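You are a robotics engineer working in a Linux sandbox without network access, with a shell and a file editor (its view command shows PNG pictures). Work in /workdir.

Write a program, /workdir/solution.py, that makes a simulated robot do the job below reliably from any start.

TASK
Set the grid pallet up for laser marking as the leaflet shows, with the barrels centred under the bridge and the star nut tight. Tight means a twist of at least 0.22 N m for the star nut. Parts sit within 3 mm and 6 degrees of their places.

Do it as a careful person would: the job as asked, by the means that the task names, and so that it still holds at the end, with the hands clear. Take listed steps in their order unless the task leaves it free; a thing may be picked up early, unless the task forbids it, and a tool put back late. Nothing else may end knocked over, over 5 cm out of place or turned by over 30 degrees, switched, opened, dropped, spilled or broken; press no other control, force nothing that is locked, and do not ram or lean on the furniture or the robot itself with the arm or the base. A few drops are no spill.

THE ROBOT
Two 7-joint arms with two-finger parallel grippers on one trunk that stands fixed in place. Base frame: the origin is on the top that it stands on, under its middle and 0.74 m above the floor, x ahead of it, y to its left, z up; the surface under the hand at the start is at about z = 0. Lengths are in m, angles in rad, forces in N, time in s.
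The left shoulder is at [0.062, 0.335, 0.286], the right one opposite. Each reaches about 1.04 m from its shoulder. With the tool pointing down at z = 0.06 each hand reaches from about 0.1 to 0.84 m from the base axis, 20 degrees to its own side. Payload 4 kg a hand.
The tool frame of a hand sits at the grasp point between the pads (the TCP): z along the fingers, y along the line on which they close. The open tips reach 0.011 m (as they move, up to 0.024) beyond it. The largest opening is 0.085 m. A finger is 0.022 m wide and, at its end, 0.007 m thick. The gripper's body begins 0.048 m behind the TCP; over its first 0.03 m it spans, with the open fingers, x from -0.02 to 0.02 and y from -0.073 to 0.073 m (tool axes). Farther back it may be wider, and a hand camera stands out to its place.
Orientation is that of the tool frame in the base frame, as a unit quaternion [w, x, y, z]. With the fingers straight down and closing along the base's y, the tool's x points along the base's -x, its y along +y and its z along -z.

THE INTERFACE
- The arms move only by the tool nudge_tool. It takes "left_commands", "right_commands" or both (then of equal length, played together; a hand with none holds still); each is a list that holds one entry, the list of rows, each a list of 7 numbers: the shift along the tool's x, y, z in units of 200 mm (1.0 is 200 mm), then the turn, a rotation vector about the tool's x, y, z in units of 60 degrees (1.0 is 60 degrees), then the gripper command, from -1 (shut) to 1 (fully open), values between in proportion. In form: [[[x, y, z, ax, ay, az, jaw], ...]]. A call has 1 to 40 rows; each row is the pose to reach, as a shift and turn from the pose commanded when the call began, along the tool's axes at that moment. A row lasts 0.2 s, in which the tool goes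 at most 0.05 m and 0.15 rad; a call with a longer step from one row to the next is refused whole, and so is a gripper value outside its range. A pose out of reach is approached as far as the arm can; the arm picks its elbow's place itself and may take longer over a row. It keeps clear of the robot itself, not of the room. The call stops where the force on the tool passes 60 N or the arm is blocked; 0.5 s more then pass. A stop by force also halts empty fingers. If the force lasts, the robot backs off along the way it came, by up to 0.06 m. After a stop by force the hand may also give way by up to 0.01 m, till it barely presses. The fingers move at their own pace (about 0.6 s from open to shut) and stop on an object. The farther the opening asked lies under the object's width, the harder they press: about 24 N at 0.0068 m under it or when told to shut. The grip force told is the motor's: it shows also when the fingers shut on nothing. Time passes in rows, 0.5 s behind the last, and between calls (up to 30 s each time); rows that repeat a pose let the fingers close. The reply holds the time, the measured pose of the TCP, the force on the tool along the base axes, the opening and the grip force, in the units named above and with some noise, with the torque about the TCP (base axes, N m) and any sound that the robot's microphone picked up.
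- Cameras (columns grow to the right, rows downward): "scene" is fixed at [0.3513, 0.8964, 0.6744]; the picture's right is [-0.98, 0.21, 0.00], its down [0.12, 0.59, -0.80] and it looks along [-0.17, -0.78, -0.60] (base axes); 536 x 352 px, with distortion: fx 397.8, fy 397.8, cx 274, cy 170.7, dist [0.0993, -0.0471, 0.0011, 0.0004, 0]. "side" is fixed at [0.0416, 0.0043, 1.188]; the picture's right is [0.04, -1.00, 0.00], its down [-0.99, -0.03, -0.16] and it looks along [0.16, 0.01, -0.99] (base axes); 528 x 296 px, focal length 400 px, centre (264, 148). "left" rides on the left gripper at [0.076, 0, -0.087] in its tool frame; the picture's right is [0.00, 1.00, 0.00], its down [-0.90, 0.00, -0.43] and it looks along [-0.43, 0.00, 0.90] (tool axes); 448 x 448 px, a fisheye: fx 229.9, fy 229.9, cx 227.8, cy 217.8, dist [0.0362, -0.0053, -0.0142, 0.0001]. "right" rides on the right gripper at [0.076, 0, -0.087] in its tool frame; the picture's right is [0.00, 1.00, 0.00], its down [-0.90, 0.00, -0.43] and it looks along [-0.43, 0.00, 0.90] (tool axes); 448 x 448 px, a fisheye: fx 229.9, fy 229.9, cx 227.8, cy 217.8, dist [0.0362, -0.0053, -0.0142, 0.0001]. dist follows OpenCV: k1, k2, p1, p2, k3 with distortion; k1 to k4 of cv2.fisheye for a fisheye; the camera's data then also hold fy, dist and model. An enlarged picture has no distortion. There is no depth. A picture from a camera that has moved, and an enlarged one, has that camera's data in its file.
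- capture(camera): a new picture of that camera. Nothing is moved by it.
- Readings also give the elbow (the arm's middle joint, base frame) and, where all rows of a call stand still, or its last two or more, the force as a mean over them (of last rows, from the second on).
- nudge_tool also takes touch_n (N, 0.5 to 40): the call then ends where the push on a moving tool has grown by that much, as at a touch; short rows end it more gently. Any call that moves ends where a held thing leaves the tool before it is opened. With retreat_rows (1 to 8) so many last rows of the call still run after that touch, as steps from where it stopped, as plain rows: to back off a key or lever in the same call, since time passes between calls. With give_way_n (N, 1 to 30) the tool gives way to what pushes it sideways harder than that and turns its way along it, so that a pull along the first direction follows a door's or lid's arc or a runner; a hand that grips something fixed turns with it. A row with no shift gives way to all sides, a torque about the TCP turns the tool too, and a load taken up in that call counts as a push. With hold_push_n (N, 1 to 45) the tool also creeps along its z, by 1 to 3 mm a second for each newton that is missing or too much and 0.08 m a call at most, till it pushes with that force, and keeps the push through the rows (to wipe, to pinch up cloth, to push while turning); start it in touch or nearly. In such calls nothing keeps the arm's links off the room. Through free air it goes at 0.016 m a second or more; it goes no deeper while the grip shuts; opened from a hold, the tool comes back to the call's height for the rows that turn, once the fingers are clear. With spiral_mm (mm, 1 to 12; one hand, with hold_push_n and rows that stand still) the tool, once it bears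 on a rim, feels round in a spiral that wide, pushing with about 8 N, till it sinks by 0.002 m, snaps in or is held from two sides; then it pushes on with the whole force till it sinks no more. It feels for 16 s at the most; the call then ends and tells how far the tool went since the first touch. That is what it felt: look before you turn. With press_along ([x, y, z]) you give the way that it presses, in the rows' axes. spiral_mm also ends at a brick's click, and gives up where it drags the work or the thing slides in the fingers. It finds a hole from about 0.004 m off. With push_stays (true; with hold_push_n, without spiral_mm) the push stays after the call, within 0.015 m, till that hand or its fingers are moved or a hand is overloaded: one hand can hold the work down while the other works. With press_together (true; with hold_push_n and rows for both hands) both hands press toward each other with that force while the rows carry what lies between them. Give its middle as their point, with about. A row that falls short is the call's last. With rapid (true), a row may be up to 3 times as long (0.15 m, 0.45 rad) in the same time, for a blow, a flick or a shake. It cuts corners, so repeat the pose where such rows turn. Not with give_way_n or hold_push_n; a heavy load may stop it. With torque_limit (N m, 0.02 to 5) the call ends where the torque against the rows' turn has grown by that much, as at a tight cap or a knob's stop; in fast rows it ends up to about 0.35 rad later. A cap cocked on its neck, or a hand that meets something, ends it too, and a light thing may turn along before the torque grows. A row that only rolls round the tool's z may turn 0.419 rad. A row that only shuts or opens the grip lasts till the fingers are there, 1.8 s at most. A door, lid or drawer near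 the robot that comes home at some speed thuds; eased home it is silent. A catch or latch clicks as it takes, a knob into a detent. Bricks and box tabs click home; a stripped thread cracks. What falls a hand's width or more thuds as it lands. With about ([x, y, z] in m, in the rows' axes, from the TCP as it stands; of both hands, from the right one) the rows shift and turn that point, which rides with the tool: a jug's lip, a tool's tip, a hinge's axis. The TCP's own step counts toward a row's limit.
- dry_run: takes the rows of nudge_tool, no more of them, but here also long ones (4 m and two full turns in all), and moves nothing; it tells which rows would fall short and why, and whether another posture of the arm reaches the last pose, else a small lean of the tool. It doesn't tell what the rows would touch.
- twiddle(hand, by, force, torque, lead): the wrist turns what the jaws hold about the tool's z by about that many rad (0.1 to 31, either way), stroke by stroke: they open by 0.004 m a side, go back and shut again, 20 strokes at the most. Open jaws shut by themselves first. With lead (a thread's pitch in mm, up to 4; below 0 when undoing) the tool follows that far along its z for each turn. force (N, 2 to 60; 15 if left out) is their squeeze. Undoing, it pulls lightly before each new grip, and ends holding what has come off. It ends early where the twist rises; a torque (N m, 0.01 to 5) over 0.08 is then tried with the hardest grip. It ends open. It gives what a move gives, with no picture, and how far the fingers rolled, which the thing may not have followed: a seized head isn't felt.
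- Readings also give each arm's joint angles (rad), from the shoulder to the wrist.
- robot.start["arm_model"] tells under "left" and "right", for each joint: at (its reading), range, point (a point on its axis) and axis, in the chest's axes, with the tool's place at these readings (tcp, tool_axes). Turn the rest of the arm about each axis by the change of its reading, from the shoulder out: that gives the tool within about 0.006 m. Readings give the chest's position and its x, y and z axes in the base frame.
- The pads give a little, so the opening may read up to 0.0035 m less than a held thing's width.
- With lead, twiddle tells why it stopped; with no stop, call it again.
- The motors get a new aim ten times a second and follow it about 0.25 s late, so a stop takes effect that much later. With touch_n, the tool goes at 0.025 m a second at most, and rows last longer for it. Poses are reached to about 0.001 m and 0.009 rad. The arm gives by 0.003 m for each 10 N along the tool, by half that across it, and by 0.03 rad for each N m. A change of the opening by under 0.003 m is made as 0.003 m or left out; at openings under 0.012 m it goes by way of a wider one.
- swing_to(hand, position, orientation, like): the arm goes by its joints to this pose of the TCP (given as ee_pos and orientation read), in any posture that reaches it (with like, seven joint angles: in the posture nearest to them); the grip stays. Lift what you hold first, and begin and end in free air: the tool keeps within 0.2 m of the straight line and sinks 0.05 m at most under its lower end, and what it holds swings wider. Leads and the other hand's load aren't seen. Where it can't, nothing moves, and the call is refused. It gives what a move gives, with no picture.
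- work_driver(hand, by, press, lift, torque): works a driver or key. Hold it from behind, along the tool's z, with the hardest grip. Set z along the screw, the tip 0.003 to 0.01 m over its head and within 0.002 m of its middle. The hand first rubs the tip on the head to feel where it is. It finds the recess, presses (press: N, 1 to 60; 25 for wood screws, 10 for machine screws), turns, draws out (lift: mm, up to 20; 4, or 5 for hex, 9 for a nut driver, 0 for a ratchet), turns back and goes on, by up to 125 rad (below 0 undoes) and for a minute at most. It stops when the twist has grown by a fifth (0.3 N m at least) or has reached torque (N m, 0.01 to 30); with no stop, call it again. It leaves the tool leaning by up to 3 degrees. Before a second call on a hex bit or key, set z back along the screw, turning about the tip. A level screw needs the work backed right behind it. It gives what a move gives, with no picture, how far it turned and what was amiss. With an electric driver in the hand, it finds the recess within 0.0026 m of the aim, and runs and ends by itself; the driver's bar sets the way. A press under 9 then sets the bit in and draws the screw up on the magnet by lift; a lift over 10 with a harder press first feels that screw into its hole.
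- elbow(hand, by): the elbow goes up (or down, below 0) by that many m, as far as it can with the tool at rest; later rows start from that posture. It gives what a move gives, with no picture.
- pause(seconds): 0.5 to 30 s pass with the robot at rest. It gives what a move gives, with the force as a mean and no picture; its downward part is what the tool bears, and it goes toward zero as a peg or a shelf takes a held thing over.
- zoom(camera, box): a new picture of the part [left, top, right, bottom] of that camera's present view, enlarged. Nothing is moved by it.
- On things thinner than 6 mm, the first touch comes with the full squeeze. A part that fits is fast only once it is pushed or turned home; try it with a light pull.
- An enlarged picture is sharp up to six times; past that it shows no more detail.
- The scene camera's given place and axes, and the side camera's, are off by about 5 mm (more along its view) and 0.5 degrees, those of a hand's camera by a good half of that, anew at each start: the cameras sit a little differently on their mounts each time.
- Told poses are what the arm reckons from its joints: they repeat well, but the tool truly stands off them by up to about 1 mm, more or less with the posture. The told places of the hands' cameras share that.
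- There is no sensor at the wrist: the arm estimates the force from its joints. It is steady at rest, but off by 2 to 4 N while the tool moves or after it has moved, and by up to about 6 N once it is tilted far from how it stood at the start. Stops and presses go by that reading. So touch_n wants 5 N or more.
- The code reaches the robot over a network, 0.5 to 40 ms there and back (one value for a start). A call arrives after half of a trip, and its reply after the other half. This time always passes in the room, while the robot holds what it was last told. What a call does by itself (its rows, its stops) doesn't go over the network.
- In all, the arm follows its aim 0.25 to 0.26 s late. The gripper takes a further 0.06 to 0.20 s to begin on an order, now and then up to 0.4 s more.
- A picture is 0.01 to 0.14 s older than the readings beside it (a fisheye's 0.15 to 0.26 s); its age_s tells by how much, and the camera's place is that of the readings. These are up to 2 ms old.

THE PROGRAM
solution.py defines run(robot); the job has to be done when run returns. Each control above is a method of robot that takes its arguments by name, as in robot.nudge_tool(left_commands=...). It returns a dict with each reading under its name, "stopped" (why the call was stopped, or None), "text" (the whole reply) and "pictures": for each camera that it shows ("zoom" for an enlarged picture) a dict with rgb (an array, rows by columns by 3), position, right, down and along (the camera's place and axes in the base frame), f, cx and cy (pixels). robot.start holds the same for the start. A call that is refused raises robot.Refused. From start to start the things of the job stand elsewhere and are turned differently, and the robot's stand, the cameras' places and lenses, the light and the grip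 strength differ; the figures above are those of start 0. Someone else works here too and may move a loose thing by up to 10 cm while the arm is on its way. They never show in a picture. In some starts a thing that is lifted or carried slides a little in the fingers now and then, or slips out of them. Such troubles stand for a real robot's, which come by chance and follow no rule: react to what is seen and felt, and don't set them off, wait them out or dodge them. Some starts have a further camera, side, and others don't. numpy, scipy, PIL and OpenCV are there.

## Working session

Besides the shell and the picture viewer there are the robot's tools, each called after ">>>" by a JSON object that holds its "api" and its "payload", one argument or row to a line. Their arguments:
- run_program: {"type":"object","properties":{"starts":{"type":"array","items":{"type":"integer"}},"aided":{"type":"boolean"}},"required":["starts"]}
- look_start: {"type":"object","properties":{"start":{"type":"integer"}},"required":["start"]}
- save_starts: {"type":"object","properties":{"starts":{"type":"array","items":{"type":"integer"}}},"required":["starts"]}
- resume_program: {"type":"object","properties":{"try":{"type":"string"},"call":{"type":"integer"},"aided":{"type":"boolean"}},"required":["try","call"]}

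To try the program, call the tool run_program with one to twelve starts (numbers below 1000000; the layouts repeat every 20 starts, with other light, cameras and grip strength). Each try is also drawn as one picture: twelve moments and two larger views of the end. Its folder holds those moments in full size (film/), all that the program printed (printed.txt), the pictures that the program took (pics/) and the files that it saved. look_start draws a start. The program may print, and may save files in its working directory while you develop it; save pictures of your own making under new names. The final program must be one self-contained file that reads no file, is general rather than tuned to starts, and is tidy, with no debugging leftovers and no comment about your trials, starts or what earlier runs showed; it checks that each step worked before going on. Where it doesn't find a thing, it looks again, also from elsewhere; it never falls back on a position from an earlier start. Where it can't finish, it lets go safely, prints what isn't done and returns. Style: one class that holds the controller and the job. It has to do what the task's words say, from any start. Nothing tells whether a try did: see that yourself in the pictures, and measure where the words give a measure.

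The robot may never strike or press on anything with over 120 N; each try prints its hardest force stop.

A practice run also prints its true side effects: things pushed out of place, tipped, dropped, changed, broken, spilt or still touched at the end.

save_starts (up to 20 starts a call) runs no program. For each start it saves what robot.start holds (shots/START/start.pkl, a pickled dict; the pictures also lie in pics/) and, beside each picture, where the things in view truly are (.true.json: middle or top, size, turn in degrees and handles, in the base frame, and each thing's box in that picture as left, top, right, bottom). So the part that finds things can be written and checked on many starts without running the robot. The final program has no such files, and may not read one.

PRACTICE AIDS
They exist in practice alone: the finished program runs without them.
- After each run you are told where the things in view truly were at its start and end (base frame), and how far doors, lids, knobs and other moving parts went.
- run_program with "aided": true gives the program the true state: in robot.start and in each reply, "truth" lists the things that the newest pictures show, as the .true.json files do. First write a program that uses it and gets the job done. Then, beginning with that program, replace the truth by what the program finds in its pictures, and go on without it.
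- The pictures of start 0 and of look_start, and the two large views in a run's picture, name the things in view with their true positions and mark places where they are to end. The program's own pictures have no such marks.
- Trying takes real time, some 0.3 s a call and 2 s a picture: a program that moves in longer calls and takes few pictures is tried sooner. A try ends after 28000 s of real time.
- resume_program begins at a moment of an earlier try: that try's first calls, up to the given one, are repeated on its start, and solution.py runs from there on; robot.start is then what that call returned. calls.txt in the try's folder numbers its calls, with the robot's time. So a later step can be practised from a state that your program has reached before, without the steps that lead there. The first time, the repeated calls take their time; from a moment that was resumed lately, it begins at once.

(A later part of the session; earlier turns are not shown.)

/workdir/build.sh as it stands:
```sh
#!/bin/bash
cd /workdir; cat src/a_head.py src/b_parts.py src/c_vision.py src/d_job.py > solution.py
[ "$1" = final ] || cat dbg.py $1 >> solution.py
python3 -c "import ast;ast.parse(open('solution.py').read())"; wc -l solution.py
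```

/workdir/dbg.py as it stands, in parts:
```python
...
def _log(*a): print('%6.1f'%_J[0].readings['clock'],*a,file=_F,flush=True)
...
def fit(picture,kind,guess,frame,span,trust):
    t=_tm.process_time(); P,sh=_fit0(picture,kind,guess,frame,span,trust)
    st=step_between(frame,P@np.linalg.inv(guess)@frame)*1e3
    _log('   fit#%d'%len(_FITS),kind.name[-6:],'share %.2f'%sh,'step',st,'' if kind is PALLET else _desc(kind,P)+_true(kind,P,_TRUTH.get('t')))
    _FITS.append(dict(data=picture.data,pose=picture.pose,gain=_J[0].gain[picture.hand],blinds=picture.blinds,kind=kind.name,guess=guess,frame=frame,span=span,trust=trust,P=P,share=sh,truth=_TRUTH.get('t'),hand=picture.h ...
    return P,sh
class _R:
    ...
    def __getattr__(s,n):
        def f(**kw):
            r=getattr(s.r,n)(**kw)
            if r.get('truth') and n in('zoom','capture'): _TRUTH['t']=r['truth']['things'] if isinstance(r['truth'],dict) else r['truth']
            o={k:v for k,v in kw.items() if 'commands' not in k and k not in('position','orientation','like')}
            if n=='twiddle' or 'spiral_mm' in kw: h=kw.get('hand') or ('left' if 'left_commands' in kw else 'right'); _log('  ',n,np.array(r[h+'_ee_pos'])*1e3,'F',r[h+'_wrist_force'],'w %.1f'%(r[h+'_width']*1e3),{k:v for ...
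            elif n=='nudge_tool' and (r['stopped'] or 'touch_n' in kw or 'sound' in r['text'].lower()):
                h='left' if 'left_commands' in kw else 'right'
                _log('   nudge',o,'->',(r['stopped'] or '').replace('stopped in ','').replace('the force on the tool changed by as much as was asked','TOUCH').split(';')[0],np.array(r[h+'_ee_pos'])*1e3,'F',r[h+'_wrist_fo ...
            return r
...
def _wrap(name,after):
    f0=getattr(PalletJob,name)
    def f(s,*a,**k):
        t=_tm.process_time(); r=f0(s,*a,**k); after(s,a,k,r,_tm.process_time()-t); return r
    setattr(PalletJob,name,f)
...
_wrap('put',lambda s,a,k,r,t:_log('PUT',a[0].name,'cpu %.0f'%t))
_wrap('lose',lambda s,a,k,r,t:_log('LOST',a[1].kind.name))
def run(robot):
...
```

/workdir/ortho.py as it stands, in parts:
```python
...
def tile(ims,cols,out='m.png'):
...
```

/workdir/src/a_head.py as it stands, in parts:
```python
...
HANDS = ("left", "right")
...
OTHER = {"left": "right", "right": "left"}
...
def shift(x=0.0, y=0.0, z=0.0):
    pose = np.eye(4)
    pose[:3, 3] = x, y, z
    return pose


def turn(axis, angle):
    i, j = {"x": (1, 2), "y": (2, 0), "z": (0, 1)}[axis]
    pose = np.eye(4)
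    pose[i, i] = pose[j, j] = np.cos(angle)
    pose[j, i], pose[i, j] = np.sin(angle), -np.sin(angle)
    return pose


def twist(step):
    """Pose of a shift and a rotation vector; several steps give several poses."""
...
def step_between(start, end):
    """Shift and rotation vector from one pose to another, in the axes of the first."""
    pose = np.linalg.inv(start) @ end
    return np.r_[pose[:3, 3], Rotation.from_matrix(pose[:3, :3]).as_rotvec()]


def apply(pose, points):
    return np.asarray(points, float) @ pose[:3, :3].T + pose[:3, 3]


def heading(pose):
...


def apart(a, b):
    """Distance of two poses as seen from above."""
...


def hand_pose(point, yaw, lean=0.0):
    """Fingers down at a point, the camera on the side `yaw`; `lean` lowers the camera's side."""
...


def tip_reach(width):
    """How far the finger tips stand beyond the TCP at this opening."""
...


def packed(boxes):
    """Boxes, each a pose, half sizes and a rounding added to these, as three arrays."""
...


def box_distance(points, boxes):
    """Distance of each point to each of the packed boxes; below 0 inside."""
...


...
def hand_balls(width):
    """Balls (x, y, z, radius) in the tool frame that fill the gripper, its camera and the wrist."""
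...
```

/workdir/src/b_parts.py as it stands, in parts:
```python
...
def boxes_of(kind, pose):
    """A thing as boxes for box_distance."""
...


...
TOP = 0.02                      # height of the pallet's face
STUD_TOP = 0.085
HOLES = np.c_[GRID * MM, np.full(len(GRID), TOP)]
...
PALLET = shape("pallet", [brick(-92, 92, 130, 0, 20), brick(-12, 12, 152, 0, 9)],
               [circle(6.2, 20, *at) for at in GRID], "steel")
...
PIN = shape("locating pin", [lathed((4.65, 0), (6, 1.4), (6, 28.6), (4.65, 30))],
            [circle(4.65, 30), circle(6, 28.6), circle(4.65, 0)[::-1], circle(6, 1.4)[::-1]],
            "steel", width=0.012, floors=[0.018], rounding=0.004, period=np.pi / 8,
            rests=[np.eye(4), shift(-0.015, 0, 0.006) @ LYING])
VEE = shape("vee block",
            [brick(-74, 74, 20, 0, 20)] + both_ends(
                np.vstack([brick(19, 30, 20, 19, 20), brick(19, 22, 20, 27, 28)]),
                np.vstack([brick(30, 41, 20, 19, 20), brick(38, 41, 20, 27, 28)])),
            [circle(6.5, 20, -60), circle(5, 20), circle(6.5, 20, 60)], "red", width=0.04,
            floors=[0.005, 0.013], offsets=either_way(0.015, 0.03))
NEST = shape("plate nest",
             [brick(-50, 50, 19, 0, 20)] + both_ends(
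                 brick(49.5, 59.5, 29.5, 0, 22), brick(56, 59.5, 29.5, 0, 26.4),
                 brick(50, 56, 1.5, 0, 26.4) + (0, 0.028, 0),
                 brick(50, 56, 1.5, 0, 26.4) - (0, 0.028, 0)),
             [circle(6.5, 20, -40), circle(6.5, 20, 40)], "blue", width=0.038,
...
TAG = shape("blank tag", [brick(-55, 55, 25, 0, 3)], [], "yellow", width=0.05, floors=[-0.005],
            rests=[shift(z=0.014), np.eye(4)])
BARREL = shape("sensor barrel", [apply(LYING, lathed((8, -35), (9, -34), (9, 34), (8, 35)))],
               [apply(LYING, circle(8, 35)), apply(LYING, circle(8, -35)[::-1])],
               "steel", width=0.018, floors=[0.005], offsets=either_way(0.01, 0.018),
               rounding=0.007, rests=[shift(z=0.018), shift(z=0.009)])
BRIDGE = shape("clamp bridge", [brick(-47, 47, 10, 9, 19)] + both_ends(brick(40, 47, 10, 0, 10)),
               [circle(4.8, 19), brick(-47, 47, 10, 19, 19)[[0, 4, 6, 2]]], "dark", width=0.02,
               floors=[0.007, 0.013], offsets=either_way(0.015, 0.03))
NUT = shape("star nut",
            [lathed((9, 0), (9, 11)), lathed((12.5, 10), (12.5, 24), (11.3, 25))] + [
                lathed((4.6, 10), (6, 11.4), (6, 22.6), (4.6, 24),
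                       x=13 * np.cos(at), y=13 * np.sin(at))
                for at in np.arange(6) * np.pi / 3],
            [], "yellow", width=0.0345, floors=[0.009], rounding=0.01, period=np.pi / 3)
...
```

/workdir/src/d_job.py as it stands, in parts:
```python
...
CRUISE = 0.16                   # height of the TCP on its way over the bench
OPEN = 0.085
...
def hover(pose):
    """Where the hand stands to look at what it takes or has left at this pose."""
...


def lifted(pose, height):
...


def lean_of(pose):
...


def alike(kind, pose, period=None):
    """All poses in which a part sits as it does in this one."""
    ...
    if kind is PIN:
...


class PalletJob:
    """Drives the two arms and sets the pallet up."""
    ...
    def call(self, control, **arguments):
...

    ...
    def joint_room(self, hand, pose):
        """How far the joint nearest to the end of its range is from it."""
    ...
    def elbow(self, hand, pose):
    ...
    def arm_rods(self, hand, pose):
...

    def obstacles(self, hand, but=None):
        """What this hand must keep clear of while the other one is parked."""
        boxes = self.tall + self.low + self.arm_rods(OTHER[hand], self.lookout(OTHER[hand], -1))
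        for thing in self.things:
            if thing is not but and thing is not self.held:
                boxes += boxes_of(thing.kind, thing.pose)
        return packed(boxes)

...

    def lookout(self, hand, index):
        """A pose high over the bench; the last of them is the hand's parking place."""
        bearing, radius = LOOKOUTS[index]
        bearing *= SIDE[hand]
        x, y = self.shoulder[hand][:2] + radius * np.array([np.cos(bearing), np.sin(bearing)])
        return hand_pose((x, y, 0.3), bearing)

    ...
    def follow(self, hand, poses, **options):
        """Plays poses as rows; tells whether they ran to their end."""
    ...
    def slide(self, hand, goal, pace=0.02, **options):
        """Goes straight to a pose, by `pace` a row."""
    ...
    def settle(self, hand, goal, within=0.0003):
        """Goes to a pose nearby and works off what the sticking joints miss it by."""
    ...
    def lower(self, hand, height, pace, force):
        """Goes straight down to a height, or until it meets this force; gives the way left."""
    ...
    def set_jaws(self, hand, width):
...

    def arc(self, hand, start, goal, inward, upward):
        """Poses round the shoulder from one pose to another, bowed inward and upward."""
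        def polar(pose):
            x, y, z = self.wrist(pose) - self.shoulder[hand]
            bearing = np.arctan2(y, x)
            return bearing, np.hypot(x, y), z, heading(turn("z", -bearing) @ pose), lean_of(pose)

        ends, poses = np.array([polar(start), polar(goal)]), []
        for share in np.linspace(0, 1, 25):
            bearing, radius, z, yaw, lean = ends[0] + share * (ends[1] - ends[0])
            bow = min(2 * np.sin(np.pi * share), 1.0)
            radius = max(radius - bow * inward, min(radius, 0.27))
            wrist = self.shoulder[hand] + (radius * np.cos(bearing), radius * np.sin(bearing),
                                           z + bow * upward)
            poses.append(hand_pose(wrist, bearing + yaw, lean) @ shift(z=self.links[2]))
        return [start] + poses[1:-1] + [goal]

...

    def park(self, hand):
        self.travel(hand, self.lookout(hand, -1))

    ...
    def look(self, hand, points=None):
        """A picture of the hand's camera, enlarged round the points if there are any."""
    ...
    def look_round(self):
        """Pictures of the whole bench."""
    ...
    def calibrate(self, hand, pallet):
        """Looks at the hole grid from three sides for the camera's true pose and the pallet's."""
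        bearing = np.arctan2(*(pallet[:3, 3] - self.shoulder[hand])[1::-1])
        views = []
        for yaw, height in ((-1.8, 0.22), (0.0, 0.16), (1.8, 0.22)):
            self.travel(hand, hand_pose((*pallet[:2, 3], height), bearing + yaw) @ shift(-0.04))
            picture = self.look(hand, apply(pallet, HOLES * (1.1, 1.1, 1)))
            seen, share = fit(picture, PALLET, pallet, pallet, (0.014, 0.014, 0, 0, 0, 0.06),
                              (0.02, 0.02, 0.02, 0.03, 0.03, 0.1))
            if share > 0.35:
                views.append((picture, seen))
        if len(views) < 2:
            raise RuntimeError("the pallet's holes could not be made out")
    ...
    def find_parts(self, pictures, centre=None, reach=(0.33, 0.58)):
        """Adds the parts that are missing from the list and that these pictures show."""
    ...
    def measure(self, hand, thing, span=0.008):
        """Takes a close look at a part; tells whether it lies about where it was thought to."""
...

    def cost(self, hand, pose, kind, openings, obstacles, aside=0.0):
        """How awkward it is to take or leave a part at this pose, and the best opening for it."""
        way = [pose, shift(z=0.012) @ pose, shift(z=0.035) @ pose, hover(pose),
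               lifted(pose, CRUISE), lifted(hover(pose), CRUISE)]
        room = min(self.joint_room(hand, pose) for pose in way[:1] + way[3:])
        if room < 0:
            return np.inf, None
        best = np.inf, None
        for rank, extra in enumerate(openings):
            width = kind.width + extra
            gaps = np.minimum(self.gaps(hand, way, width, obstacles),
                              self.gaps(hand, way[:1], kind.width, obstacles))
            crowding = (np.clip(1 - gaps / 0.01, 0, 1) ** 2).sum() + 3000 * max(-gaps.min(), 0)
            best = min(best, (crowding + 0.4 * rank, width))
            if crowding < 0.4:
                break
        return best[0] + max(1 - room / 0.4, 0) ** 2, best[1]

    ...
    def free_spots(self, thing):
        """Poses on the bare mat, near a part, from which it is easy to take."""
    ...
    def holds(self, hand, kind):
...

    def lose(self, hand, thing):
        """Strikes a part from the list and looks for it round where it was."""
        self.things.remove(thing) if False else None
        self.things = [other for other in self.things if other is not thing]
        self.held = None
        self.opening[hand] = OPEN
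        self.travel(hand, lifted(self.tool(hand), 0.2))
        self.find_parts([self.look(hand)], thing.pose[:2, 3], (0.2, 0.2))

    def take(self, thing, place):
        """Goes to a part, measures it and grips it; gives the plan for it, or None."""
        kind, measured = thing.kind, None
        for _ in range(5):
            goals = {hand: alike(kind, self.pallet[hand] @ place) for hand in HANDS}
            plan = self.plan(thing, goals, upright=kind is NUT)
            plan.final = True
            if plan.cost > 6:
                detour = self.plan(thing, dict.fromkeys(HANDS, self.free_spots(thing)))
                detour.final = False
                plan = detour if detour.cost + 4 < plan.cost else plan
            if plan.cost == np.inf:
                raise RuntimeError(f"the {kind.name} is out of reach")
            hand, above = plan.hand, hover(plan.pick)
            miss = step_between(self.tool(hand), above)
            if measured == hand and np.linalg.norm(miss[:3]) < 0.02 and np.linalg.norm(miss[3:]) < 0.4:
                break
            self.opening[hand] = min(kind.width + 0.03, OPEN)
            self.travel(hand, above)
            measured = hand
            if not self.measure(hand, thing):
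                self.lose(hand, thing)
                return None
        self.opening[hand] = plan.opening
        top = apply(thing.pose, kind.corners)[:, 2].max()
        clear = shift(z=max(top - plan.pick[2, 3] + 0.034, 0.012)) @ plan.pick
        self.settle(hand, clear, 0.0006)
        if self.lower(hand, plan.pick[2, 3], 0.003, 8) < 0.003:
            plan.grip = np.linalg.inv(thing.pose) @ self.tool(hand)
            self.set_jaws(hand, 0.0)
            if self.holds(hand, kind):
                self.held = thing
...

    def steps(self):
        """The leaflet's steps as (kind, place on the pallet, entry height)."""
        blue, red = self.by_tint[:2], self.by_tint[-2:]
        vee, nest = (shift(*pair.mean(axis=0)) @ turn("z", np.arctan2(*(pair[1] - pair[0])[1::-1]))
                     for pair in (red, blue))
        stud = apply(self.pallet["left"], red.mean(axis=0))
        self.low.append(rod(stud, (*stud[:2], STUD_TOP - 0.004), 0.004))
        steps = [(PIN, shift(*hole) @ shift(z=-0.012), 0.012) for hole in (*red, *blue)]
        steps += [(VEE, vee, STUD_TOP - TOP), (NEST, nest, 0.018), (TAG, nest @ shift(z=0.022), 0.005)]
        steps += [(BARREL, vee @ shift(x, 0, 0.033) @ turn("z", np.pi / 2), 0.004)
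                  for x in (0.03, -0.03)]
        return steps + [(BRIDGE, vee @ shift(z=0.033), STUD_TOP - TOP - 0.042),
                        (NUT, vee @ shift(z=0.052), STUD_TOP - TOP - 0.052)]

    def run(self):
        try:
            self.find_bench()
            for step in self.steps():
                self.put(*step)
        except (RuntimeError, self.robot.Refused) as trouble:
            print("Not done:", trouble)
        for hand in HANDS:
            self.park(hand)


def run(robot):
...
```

View /workdir/start0/pics/000_scene.png

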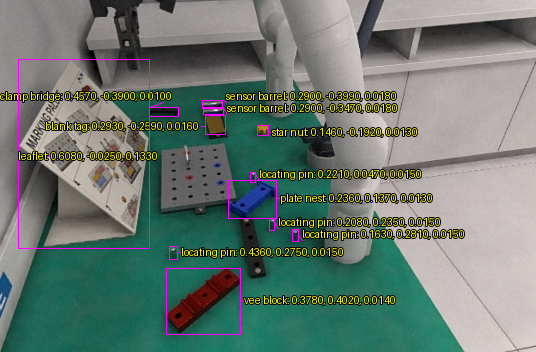

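```bash
cd /workdir && cp -r src src_v1 && python3 - <<'EOF'
import re
s=open('src/d_job.py').read()
def rep(a,b,cnt=1):
    global s
    assert s.count(a)==cnt,(a,s.count(a))
    s=s.replace(a,b)
def between(a,b,new):
    global s
    i=s.index(a); j=s.index(b,i)
    s=s[:i]+new+s[j:]

between('    def obstacles(self, hand, but=None):','    def lookout(self','''    def on_bench(self, but=None):
        """Boxes of all that lies on the bench."""
        return self.low + [box for thing in self.things if thing is not but and thing is not self.held
                           for box in boxes_of(thing.kind, thing.pose)]

    def obstacles(self, hand, but=None):
        """What this hand must keep clear of while the other one is parked."""
        parked = self.arm_rods(OTHER[hand], self.lookout(OTHER[hand], -1))
        return packed(self.tall + parked + self.on_bench(but))

    def balls(self, hand):
        """Balls in the tool frame that fill the hand and the part in it."""
        if not self.held:
            return hand_balls(self.opening[hand])
        kind = self.held.kind
        grid = itertools.product(*[np.linspace(-half, half, int(half / 0.008) + 2) for half in kind.half])
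        load = apply(np.linalg.inv(self.held.grip), kind.middle + np.array(list(grid)))
        return np.vstack([hand_balls(kind.width), np.c_[load, np.zeros(len(load))]])

    def gaps(self, hand, poses, balls, obstacles):
        """Room left between each obstacle, the bench last, and the hand and forearm at these poses."""
        centres = []
        for pose in poses:
            centres += [apply(pose, balls[:, :3]),
                        np.linspace(self.wrist(pose), self.elbow(hand, pose), 4)]
        centres = np.vstack(centres)
        radii = np.tile(np.r_[balls[:, 3], np.full(4, 0.05)], len(poses))
        room = box_distance(centres, obstacles) - 1.3 * radii[:, None]
        return np.r_[room.min(axis=0), (centres[:, 2] - 1.5 * radii)[radii > 0.01].min()]

''')

between('    def arc(self, hand','    def park(self','''    def arc(self, hand, start, goal, inward):
        """Poses round the shoulder from one pose to another, bowed inward."""
        def polar(pose):
            x, y, _ = self.wrist(pose) - self.shoulder[hand]
            bearing = np.arctan2(y, x)
            return bearing, np.hypot(x, y), heading(turn("z", -bearing) @ pose), lean_of(pose)

        ends, poses = np.array([polar(start), polar(goal)]), []
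        for share in np.linspace(0, 1, 25)[1:-1]:
            bearing, radius, yaw, lean = ends[0] + share * (ends[1] - ends[0])
            radius = max(radius - min(2 * np.sin(np.pi * share), 1.0) * inward, min(radius, 0.27))
            wrist = self.shoulder[hand] + (radius * np.cos(bearing), radius * np.sin(bearing), 0)
            pose = hand_pose(wrist, bearing + yaw, lean) @ shift(z=self.links[2])
            poses.append(shift(z=-pose[2, 3]) @ pose)
        return [start, *poses, goal]

    def raised(self, hand, way, least):
        """The way at such heights that the hand and its load pass over all that lies on the bench."""
        balls, heights = self.balls(hand), []
        bench = packed(self.on_bench() + [(shift(z=-1), (2, 2, 1.02), 0.0)])
        for pose in way:
            pose = lifted(pose, least)
            while (box_distance(apply(pose, balls[:, :3]), bench).min(axis=1) - balls[:, 3]).min() < 0.018:
                pose = shift(z=0.005) @ pose
            heights.append(pose[2, 3])
        along = np.r_[0, np.cumsum([apart(a, b) for a, b in zip(way, way[1:])])]
        slopes = np.array(heights) - 0.6 * np.maximum(np.abs(along - along[:, None]) - 0.03, 0)
        return [lifted(pose, height) for pose, height in zip(way, slopes.max(axis=1))]

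    def travel(self, hand, goal):
        """Rises, goes round what is in the way and comes down to a pose; tells whether it got there."""
        other = OTHER[hand]
        if apart(self.tool(other), self.lookout(other, -1)) > 0.02 and self.pallet:
            self.park(other)
        start, obstacles = self.tool(hand), self.obstacles(hand)
        near = apart(start, goal) < 0.015 and np.linalg.norm(step_between(start, goal)[3:]) < 0.2
        best = -np.inf, []
        for least, inward in itertools.product([0.04] * bool(self.held) + [CRUISE, 0.24, 0.32],
                                               (0, 0.06, 0.14, -0.08)):
            if near or best[0] > 0.01:
                break
            way = self.raised(hand, self.arc(hand, start, goal, inward), least)
            room = min(self.gaps(hand, way[1:-1], self.balls(hand), obstacles).min(),
                       0.02 + min(self.joint_room(hand, pose) for pose in way) / 5)
            best = max(best, (room - 0.01 * least, way), key=lambda option: option[0])
        way = [start] + best[1] + [goal]
        steps = np.array([step_between(a, b) for a, b in zip(way, way[1:])])
        pace = 0.024 if self.held else 0.036
        rows = np.r_[0, np.cumsum(np.maximum(np.linalg.norm(steps[:, :3], axis=1) / pace,
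                                             np.linalg.norm(steps[:, 3:], axis=1) / 0.125) + 1e-6)]
        count = int(rows[-1]) + 3
        speed = np.minimum(np.minimum(np.arange(count), np.arange(count)[::-1]) + 1, 3)
        places = np.interp(np.cumsum(speed) / speed.sum() * rows[-1], rows, np.arange(len(way)))
        legs = np.minimum(places.astype(int), len(steps) - 1)
        done = self.follow(hand, [way[leg] @ twist(steps[leg] * (place - leg))
                                  for leg, place in zip(legs, places)])
        return done and np.linalg.norm(step_between(self.tool(hand), goal)[:3]) < 0.006

''')
rep('''            gaps = np.minimum(self.gaps(hand, way, width, obstacles),
                              self.gaps(hand, way[:1], kind.width, obstacles))''','''            gaps = np.minimum(self.gaps(hand, way, hand_balls(width), obstacles),
                              self.gaps(hand, way[:1], hand_balls(kind.width), obstacles))''')
rep('def cost(self, hand, pose, kind, openings, obstacles, aside=0.0):','def cost(self, hand, pose, kind, openings, obstacles):')
rep('for yaw, height in ((-1.8, 0.22), (0.0, 0.16), (1.8, 0.22)):','for yaw, height in ((-1.9, 0.22), (-1.2, 0.115), (1.9, 0.115), (1.2, 0.22)):')
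rep('grid from three sides','grid from several sides')

between('    def lose(self, hand, thing):','    def steps(self):','''    def lose(self, hand, thing):
        """Strikes a part from the list and looks for it round where it was."""
        self.things = [other for other in self.things if other is not thing]
        self.held = None
        self.opening[hand] = OPEN
        self.travel(hand, lifted(self.tool(hand), 0.2))
        self.find_parts([self.look(hand)], thing.pose[:2, 3], (0.2, 0.2))

    def take(self, thing, place):
        """Goes to a part, measures it and grips it; gives the plan for it, or None."""
        kind, measured = thing.kind, None
        for _ in range(5):
            goals = {hand: alike(kind, self.pallet[hand] @ place) for hand in HANDS}
            plan = self.plan(thing, goals, upright=kind is NUT)
            plan.final = True
            if plan.cost > 6:
                detour = self.plan(thing, dict.fromkeys(HANDS, self.free_spots(thing)))
                detour.final = False
                plan = detour if detour.cost + 4 < plan.cost else plan
            if plan.cost == np.inf:
                raise RuntimeError(f"the {kind.name} is out of reach")
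            hand, above = plan.hand, hover(plan.pick)
            miss = step_between(self.tool(hand), above)
            if measured == hand and np.linalg.norm(miss[:3]) < 0.02 and np.linalg.norm(miss[3:]) < 0.4:
                break
            self.opening[hand] = min(kind.width + 0.03, OPEN)
            self.travel(hand, above)
            measured = hand
            if not self.measure(hand, thing):
                self.lose(hand, thing)
                return None
        self.opening[hand] = plan.opening
        top = apply(thing.pose, kind.corners)[:, 2].max()
        clear = shift(z=max(top - plan.pick[2, 3] + 0.034, 0.012)) @ plan.pick
        self.settle(hand, clear, 0.0006)
        if self.lower(hand, plan.pick[2, 3], 0.003, 8) < 0.003:
            thing.grip = np.linalg.inv(thing.pose) @ self.tool(hand)
            self.set_jaws(hand, 0.0)
            if self.holds(hand, kind):
                self.held = thing
                self.measure_grip(hand, lifted=False)
                return plan
            self.set_jaws(hand, plan.opening)
        self.slide(hand, shift(z=0.04) @ self.tool(hand))
        return None

    def measure_grip(self, hand, lifted=True):
        """Sees how the held part sits in the fingers; once lifted, it may have slid and tilted."""
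        tool, kind = self.tool(hand), self.held.kind
        expected = tool @ np.linalg.inv(self.held.grip)
        corners = apply(expected, (kind.corners - kind.middle) * 1.1 + kind.middle)
        picture = self.look(hand, np.vstack([corners, corners - (0, 0, 0.008 * lifted)]))
        pads = shift(*apply(tool, (0, 0, tip_reach(kind.width) - 0.006))) @ turn("z", heading(tool))
        span, trust = (0.003, 0.002, 0, 0, 0, 0), (0.003, 0.002, 0.0001, 0.002, 0.002, 0.005)
        if lifted:
            span, trust = (0.004, 0.001, 0.008, 0, 0.15, 0), (0.0005, 0.001, 0.003, 0.002, 0.015, 0.005)
        pose, share = fit(picture, kind, expected, pads, span, trust)
        if share > 0.3:
            self.held.grip = np.linalg.inv(pose) @ tool

    def measure_goal(self, hand, goal):
        """Where a goal on the pallet is, by the holes that the camera sees round the held part."""
        pallet = self.pallet[hand]
        near = HOLES[np.hypot(*(apply(pallet, HOLES) - goal[:3, 3])[:, :2].T) < 0.07]
        picture = self.look(hand, apply(pallet, near))
        picture.blinds += boxes_of(self.held.kind, self.tool(hand) @ np.linalg.inv(self.held.grip))
        picture.blinds += [box for thing in self.things if thing.placed
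                           for box in boxes_of(thing.kind, thing.pose)]
        seen, share = fit(picture, PALLET, pallet, shift(*goal[:3, 3]), (0.002, 0.002, 0, 0, 0, 0),
                          (0.002, 0.002, 0.0002, 0.001, 0.001, 0.01))
        return seen @ np.linalg.inv(pallet) @ goal if share > 0.3 else goal

    def set_down(self, plan, rims):
        """Carries the held part over its goal and lowers it by touch; tells whether it got there.

        `rims` are the heights over the goal at which the part may catch on what it goes into or onto.
        """
        hand, thing = plan.hand, self.held
        entry = max(rims, default=0.005)
        slack = 0.01 if thing.kind is NUT else min(rims, default=0.016) / 2
        self.slide(hand, shift(z=0.02) @ self.tool(hand), 0.008)
        if self.holds(hand, thing.kind):
            self.travel(hand, shift(z=entry + 0.02) @ plan.goal @ thing.grip)
        for _ in range(4):
            if not self.holds(hand, thing.kind):
                return False
            self.measure_grip(hand)
            goal = self.measure_goal(hand, plan.goal) if plan.final else plan.goal
            seat = goal @ thing.grip
            self.settle(hand, shift(z=entry + 0.006) @ seat)
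            if not self.holds(hand, thing.kind):
                return False
            over = self.lower(hand, seat[2, 3] - 0.005, 0.002, 6) - 0.005
            if over > slack and all(abs(over - rim) > 0.005 for rim in rims):
                over = self.lower(hand, seat[2, 3] - 0.005, 0.002, 14) - 0.005
            elif over > slack:
                tool = self.tool(hand)
                self.follow(hand, [tool] * 2, hold_push_n=10, spiral_mm=3,
                            press_along=(-tool[2, :3]).tolist())
                over = self.lower(hand, seat[2, 3] - 0.005, 0.002, 6) - 0.005
            if over < slack:
                thing.pose = goal
                return self.holds(hand, thing.kind)
            self.slide(hand, shift(z=entry + 0.02 - over) @ self.tool(hand), 0.005)
        raise RuntimeError(f"the {thing.kind.name} does not go into its place")

    def let_go(self, hand, thing):
        """Opens the fingers as far as there is room and backs off to look."""
        tool = self.tool(hand)
        opening = self.cost(hand, tool, thing.kind, (0.012, 0.006), self.obstacles(hand))[1]
        self.set_jaws(hand, opening or thing.kind.width + 0.006)
        self.held = None
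        self.slide(hand, shift(z=0.035) @ tool, 0.01)
        self.opening[hand] = min(thing.kind.width + 0.03, OPEN)
        self.slide(hand, hover(tool))

    def tighten(self, hand):
        """Screws the held nut down; tells whether its twist rose to the torque asked."""
        for _ in range(6):
            stop = self.call("twiddle", hand=hand, by=31, torque=0.33, lead=1.25)["stopped"]
            if stop:
                return "torque" in stop
        return False

    def put(self, kind, place, rims):
        """Brings a part of this kind to a place on the pallet."""
        for _ in range(8):
            loose = [thing for thing in self.things if thing.kind is kind and not thing.placed]
            if not loose:
                self.find_parts(self.look_round())
                continue
            thing = loose[0]
            plan = self.take(thing, place)
            if plan is None:
                continue
            if not self.set_down(plan, rims if plan.final else []):
                thing.pose = self.tool(plan.hand)
                self.lose(plan.hand, thing)
                continue
            if kind is NUT and plan.final:
                self.tighten(plan.hand)
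            self.let_go(plan.hand, thing)
            goal = thing.pose
            if not self.measure(plan.hand, thing, 0.004):
                self.lose(plan.hand, thing)
            elif plan.final and apart(goal @ shift(*kind.middle), thing.pose @ shift(*kind.middle)) < 0.002:
                thing.placed = True
                return
        raise RuntimeError(f"the {kind.name} could not be put in its place")

''')
between('        steps = [(PIN, shift(*hole)','    def run(self):','''        steps = [(PIN, shift(*hole) @ shift(z=-0.012), [0.012]) for hole in (*red, *blue)]
        steps += [(VEE, vee, [STUD_TOP - TOP, 0.018]), (NEST, nest, [0.018]),
                  (TAG, nest @ shift(z=0.022), [])]
        steps += [(BARREL, vee @ shift(x, 0, 0.033) @ turn("z", np.pi / 2), []) for x in (0.03, -0.03)]
        return steps + [(BRIDGE, vee @ shift(z=0.033), [STUD_TOP - TOP - 0.042]),
                        (NUT, vee @ shift(z=0.052), [STUD_TOP - TOP - 0.052])]

''')
rep('''(kind, place on the pallet, entry height)''','''(kind, place on the pallet, heights of the rims on its way in)''')
open('src/d_job.py','w').write(s)
d=open('dbg.py').read()
d=d.replace('''{k:v for k,v in r.items() if not k.startswith(('left_','right_','chest','truth','text','pictures'))},[l for l in r['text'].split('\\n') if not l.startswith(('left_','right_','chest','clock'))])''','''(r['stopped'] or '')[:75],[(k[-14:],v) for k,v in r.items() if 'since' in k or 'rolled' in k or 'sound' in k])''')
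d=d.replace('''_wrap('lose',lambda s,a,k,r,t:_log('LOST',a[1].kind.name))''','''_lose0=PalletJob.lose
def _lose(s,hand,thing,*a,**k):
    _log('LOST',thing.kind.name,'held' if s.held else 'not held','tool',s.tool(hand)[:3,3]*1e3); r=_lose0(s,hand,thing,*a,**k)
    _log('   truth',[(np.int32(np.array(t['centre'])*1e3).tolist(),t['yaw'],t['tilt']) for t in _TRUTH.get('t') or [] if t['name']==thing.kind.name]); return r
PalletJob.lose=_lose''')
open('dbg.py','w').write(d)
EOF
./build.sh
```

```text
1148 solution.py
```

>>> {"api": "run_program", "payload": {
  "starts": [2,4,6,7,8,9],
  "aided": true
}}

```text
start 2: the program ran to its end; ended at 699 s after 334 calls; force stops 0; side effects: none; picture: runs/016_start2/film.png
truly, at the start (base frame, m): locating pin middle [0.259, 0.314, 0.015], turned 152.0 degrees; locating pin middle [0.158, 0.28, 0.015], turned -84.0 degrees; locating pin middle [0.1, 0.041, 0.015], turned 85.0 degrees; locating pin middle [0.423, 0.021, 0.015], turned -77.0 degrees; sensor barrel middle [0.24, -0.397, 0.018], turned -90.0 degrees; sensor barrel middle [0.24, -0.449, 0.018], turned -90.0 degrees; plate nest middle [0.354, 0.176, 0.013], turned -64.0 degrees; vee block middle [0.485, 0.318, 0.014], turned -168.0 degrees; blank tag middle [0.235, -0.313, 0.016], turned -91.0 degrees; clamp bridge middle [0.354, -0.513, 0.01], turned -48.0 degrees; star nut middle [0.257, -0.567, 0.013], turned 76.0 degrees; leaflet middle [0.562, -0.078, 0.133], turned -92.0 degrees
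truly, at the end (base frame, m): locating pin middle [0.26, -0.07, 0.023], turned -60.0 degrees; locating pin middle [0.34, -0.03, 0.023], turned 107.0 degrees; locating pin middle [0.26, 0.01, 0.023], turned 171.0 degrees; sensor barrel middle [0.34, -0.121, 0.052], turned -90.0 degrees; sensor barrel middle [0.34, -0.061, 0.052], turned -90.0 degrees; plate nest middle [0.26, -0.031, 0.033], turned 90.0 degrees; vee block middle [0.34, -0.091, 0.034], turned 90.0 degrees; blank tag middle [0.26, -0.031, 0.044], turned -90.0 degrees; clamp bridge middle [0.34, -0.09, 0.061], turned 90.0 degrees; star nut middle [0.34, -0.09, 0.083], turned -79.0 degrees

start 4: the program ran to its end; ended at 684 s after 341 calls; force stops 0; side effects: none; picture: runs/016_start4/film.png
truly, at the start (base frame, m): locating pin middle [0.273, 0.055, 0.015], turned -17.0 degrees; locating pin middle [0.422, 0.149, 0.015], turned 48.0 degrees; locating pin middle [0.421, 0.111, 0.015], turned -90.0 degrees; locating pin middle [0.202, 0.06, 0.015], turned 31.0 degrees; sensor barrel middle [0.29, -0.447, 0.018], turned -90.0 degrees; sensor barrel middle [0.29, -0.499, 0.018], turned -90.0 degrees; plate nest middle [0.371, 0.287, 0.013], turned -167.0 degrees; vee block middle [0.068, 0.188, 0.014], turned 15.0 degrees; blank tag middle [0.286, -0.359, 0.016], turned -89.0 degrees; clamp bridge middle [0.488, -0.356, 0.01], turned 19.0 degrees; star nut middle [0.077, -0.133, 0.013], turned -111.0 degrees; leaflet middle [0.563, -0.011, 0.133], turned -89.0 degrees
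truly, at the end (base frame, m): locating pin middle [0.31, -0.04, 0.023], turned 49.0 degrees; locating pin middle [0.39, -0.08, 0.023], turned 180.0 degrees; locating pin middle [0.39, -0.2, 0.023], turned 145.0 degrees; sensor barrel middle [0.39, -0.17, 0.052], turned -90.0 degrees; sensor barrel middle [0.391, -0.11, 0.052], turned -90.0 degrees; plate nest middle [0.31, -0.08, 0.033], turned 90.0 degrees; vee block middle [0.39, -0.14, 0.034], turned 90.0 degrees; blank tag middle [0.31, -0.08, 0.044], turned -90.0 degrees; clamp bridge middle [0.39, -0.14, 0.061], turned 89.0 degrees; star nut middle [0.39, -0.14, 0.083], turned 48.0 degrees

start 6: the program ran to its end; ended at 273 s after 181 calls; force stops 0; side effects: none; picture: runs/016_start6/film.png
truly, at the start (base frame, m): locating pin middle [0.091, 0.254, 0.015], turned 105.0 degrees; locating pin middle [0.186, 0.164, 0.015], turned -37.0 degrees; locating pin middle [0.343, 0.235, 0.015], turned 97.0 degrees; locating pin middle [0.263, 0.138, 0.015], turned -44.0 degrees; sensor barrel middle [0.29, -0.297, 0.018], turned -90.0 degrees; sensor barrel middle [0.29, -0.349, 0.018], turned -90.0 degrees; plate nest middle [0.2, 0.501, 0.013], turned -142.0 degrees; vee block middle [0.445, 0.262, 0.014], turned -120.0 degrees; blank tag middle [0.29, -0.203, 0.016], turned -90.0 degrees; clamp bridge middle [0.457, -0.204, 0.01], turned 76.0 degrees; star nut middle [0.389, -0.38, 0.013], turned -62.0 degrees; leaflet middle [0.614, 0.02, 0.133], turned -90.0 degrees
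truly, at the end (base frame, m): locating pin middle [0.091, 0.254, 0.015], turned 105.0 degrees; locating pin middle [0.39, 0.07, 0.023], turned 78.0 degrees; locating pin middle [0.39, -0.05, 0.023], turned 97.0 degrees; locating pin middle [0.31, 0.03, 0.023], turned 10.0 degrees; sensor barrel middle [0.29, -0.297, 0.018], turned -90.0 degrees; sensor barrel middle [0.29, -0.349, 0.018], turned -90.0 degrees; plate nest middle [0.2, 0.501, 0.013], turned -142.0 degrees; vee block middle [0.445, 0.262, 0.014], turned -120.0 degrees; blank tag middle [0.29, -0.203, 0.016], turned -90.0 degrees; clamp bridge middle [0.457, -0.204, 0.01], turned 76.0 degrees; star nut middle [0.389, -0.38, 0.013], turned -62.0 degrees
Not done: the locating pin could not be put in its place

start 7: the program ran to its end; ended at 342 s after 214 calls; force stops 0; side effects: none; picture: runs/016_start7/film.png
truly, at the start (base frame, m): locating pin middle [0.309, 0.173, 0.015], turned 19.0 degrees; locating pin middle [0.137, 0.354, 0.015], turned 156.0 degrees; locating pin middle [0.334, 0.264, 0.015], turned 72.0 degrees; locating pin middle [0.259, 0.153, 0.015], turned -112.0 degrees; sensor barrel middle [0.29, -0.347, 0.018], turned -90.0 degrees; sensor barrel middle [0.29, -0.399, 0.018], turned -90.0 degrees; plate nest middle [0.39, 0.321, 0.013], turned 88.0 degrees; vee block middle [0.555, 0.308, 0.014], turned -80.0 degrees; blank tag middle [0.29, -0.253, 0.016], turned -90.0 degrees; clamp bridge middle [0.454, -0.431, 0.01], turned -13.0 degrees; star nut middle [0.179, -0.264, 0.013], turned 17.0 degrees; leaflet middle [0.583, -0.064, 0.133], turned -102.0 degrees
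truly, at the end (base frame, m): locating pin middle [0.39, 0.02, 0.023], turned 131.0 degrees; locating pin middle [0.31, 0.06, 0.023], turned -55.0 degrees; locating pin middle [0.39, -0.1, 0.023], turned 95.0 degrees; locating pin middle [0.31, -0.02, 0.023], turned -157.0 degrees; sensor barrel middle [0.29, -0.347, 0.018], turned -90.0 degrees; sensor barrel middle [0.29, -0.399, 0.018], turned -90.0 degrees; plate nest middle [0.39, 0.321, 0.013], turned 88.0 degrees; vee block middle [0.555, 0.308, 0.014], turned -80.0 degrees; blank tag middle [0.29, -0.253, 0.016], turned -90.0 degrees; clamp bridge middle [0.454, -0.431, 0.01], turned -13.0 degrees; star nut middle [0.179, -0.264, 0.013], turned 17.0 degrees
Not done: the locating pin could not be put in its place

start 8: the program ran to its end; ended at 689 s after 340 calls; force stops 0; side effects: none; picture: runs/016_start8/film.png
truly, at the start (base frame, m): locating pin middle [0.404, 0.279, 0.015], turned 91.0 degrees; locating pin middle [0.2, 0.188, 0.015], turned -125.0 degrees; locating pin middle [0.377, 0.33, 0.015], turned 127.0 degrees; locating pin middle [0.233, 0.055, 0.015], turned 163.0 degrees; sensor barrel middle [0.29, -0.247, 0.018], turned -90.0 degrees; sensor barrel middle [0.29, -0.299, 0.018], turned -90.0 degrees; plate nest middle [0.457, 0.421, 0.013], turned 122.0 degrees; vee block middle [0.596, 0.422, 0.014], turned 70.0 degrees; blank tag middle [0.29, -0.153, 0.016], turned -90.0 degrees; clamp bridge middle [0.232, -0.03, 0.01], turned 130.0 degrees; star nut middle [0.107, -0.218, 0.013], turned 82.0 degrees; leaflet middle [0.597, 0.022, 0.133], turned -92.0 degrees
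truly, at the end (base frame, m): locating pin middle [0.31, 0.08, 0.023], turned -22.0 degrees; locating pin middle [0.31, 0.16, 0.023], turned 10.0 degrees; locating pin middle [0.39, 0.12, 0.023], turned 59.0 degrees; locating pin middle [0.39, 0.0, 0.023], turned -82.0 degrees; sensor barrel middle [0.389, 0.09, 0.052], turned -90.0 degrees; sensor barrel middle [0.39, 0.03, 0.052], turned 90.0 degrees; plate nest middle [0.31, 0.12, 0.033], turned 90.0 degrees; vee block middle [0.39, 0.06, 0.034], turned -90.0 degrees; blank tag middle [0.31, 0.12, 0.044], turned -90.0 degrees; clamp bridge middle [0.389, 0.06, 0.061], turned 90.0 degrees; star nut middle [0.39, 0.06, 0.083], turned -71.0 degrees

start 9: the program ran to its end; ended at 422 s after 251 calls; force stops 0; side effects: none; picture: runs/016_start9/film.png
truly, at the start (base frame, m): locating pin middle [0.14, 0.352, 0.015], turned -58.0 degrees; locating pin middle [0.224, 0.116, 0.015], turned 49.0 degrees; locating pin middle [0.219, 0.231, 0.015], turned -36.0 degrees; locating pin middle [0.101, 0.197, 0.015], turned -116.0 degrees; sensor barrel middle [0.29, -0.347, 0.018], turned -90.0 degrees; sensor barrel middle [0.29, -0.399, 0.018], turned -90.0 degrees; plate nest middle [0.354, 0.217, 0.013], turned -71.0 degrees; vee block middle [0.391, 0.396, 0.014], turned -145.0 degrees; blank tag middle [0.29, -0.253, 0.016], turned -90.0 degrees; clamp bridge middle [0.349, -0.149, 0.011], turned -2.0 degrees; star nut middle [0.151, -0.138, 0.013], turned -136.0 degrees; leaflet middle [0.569, 0.066, 0.133], turned -92.0 degrees
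truly, at the end (base frame, m): locating pin middle [0.31, 0.06, 0.023], turned 81.0 degrees; locating pin middle [0.39, -0.1, 0.023], turned 50.0 degrees; locating pin middle [0.39, 0.02, 0.023], turned 78.0 degrees; locating pin middle [0.31, -0.02, 0.023], turned -71.0 degrees; sensor barrel middle [0.29, -0.347, 0.018], turned -90.0 degrees; sensor barrel middle [0.29, -0.399, 0.018], turned -90.0 degrees; plate nest middle [0.354, 0.217, 0.013], turned -71.0 degrees; vee block middle [0.391, 0.396, 0.014], turned -145.0 degrees; blank tag middle [0.29, -0.253, 0.016], turned -90.0 degrees; clamp bridge middle [0.349, -0.149, 0.011], turned -2.0 degrees; star nut middle [0.151, -0.138, 0.013], turned -136.0 degrees
Not done: the locating pin could not be put in its place
```

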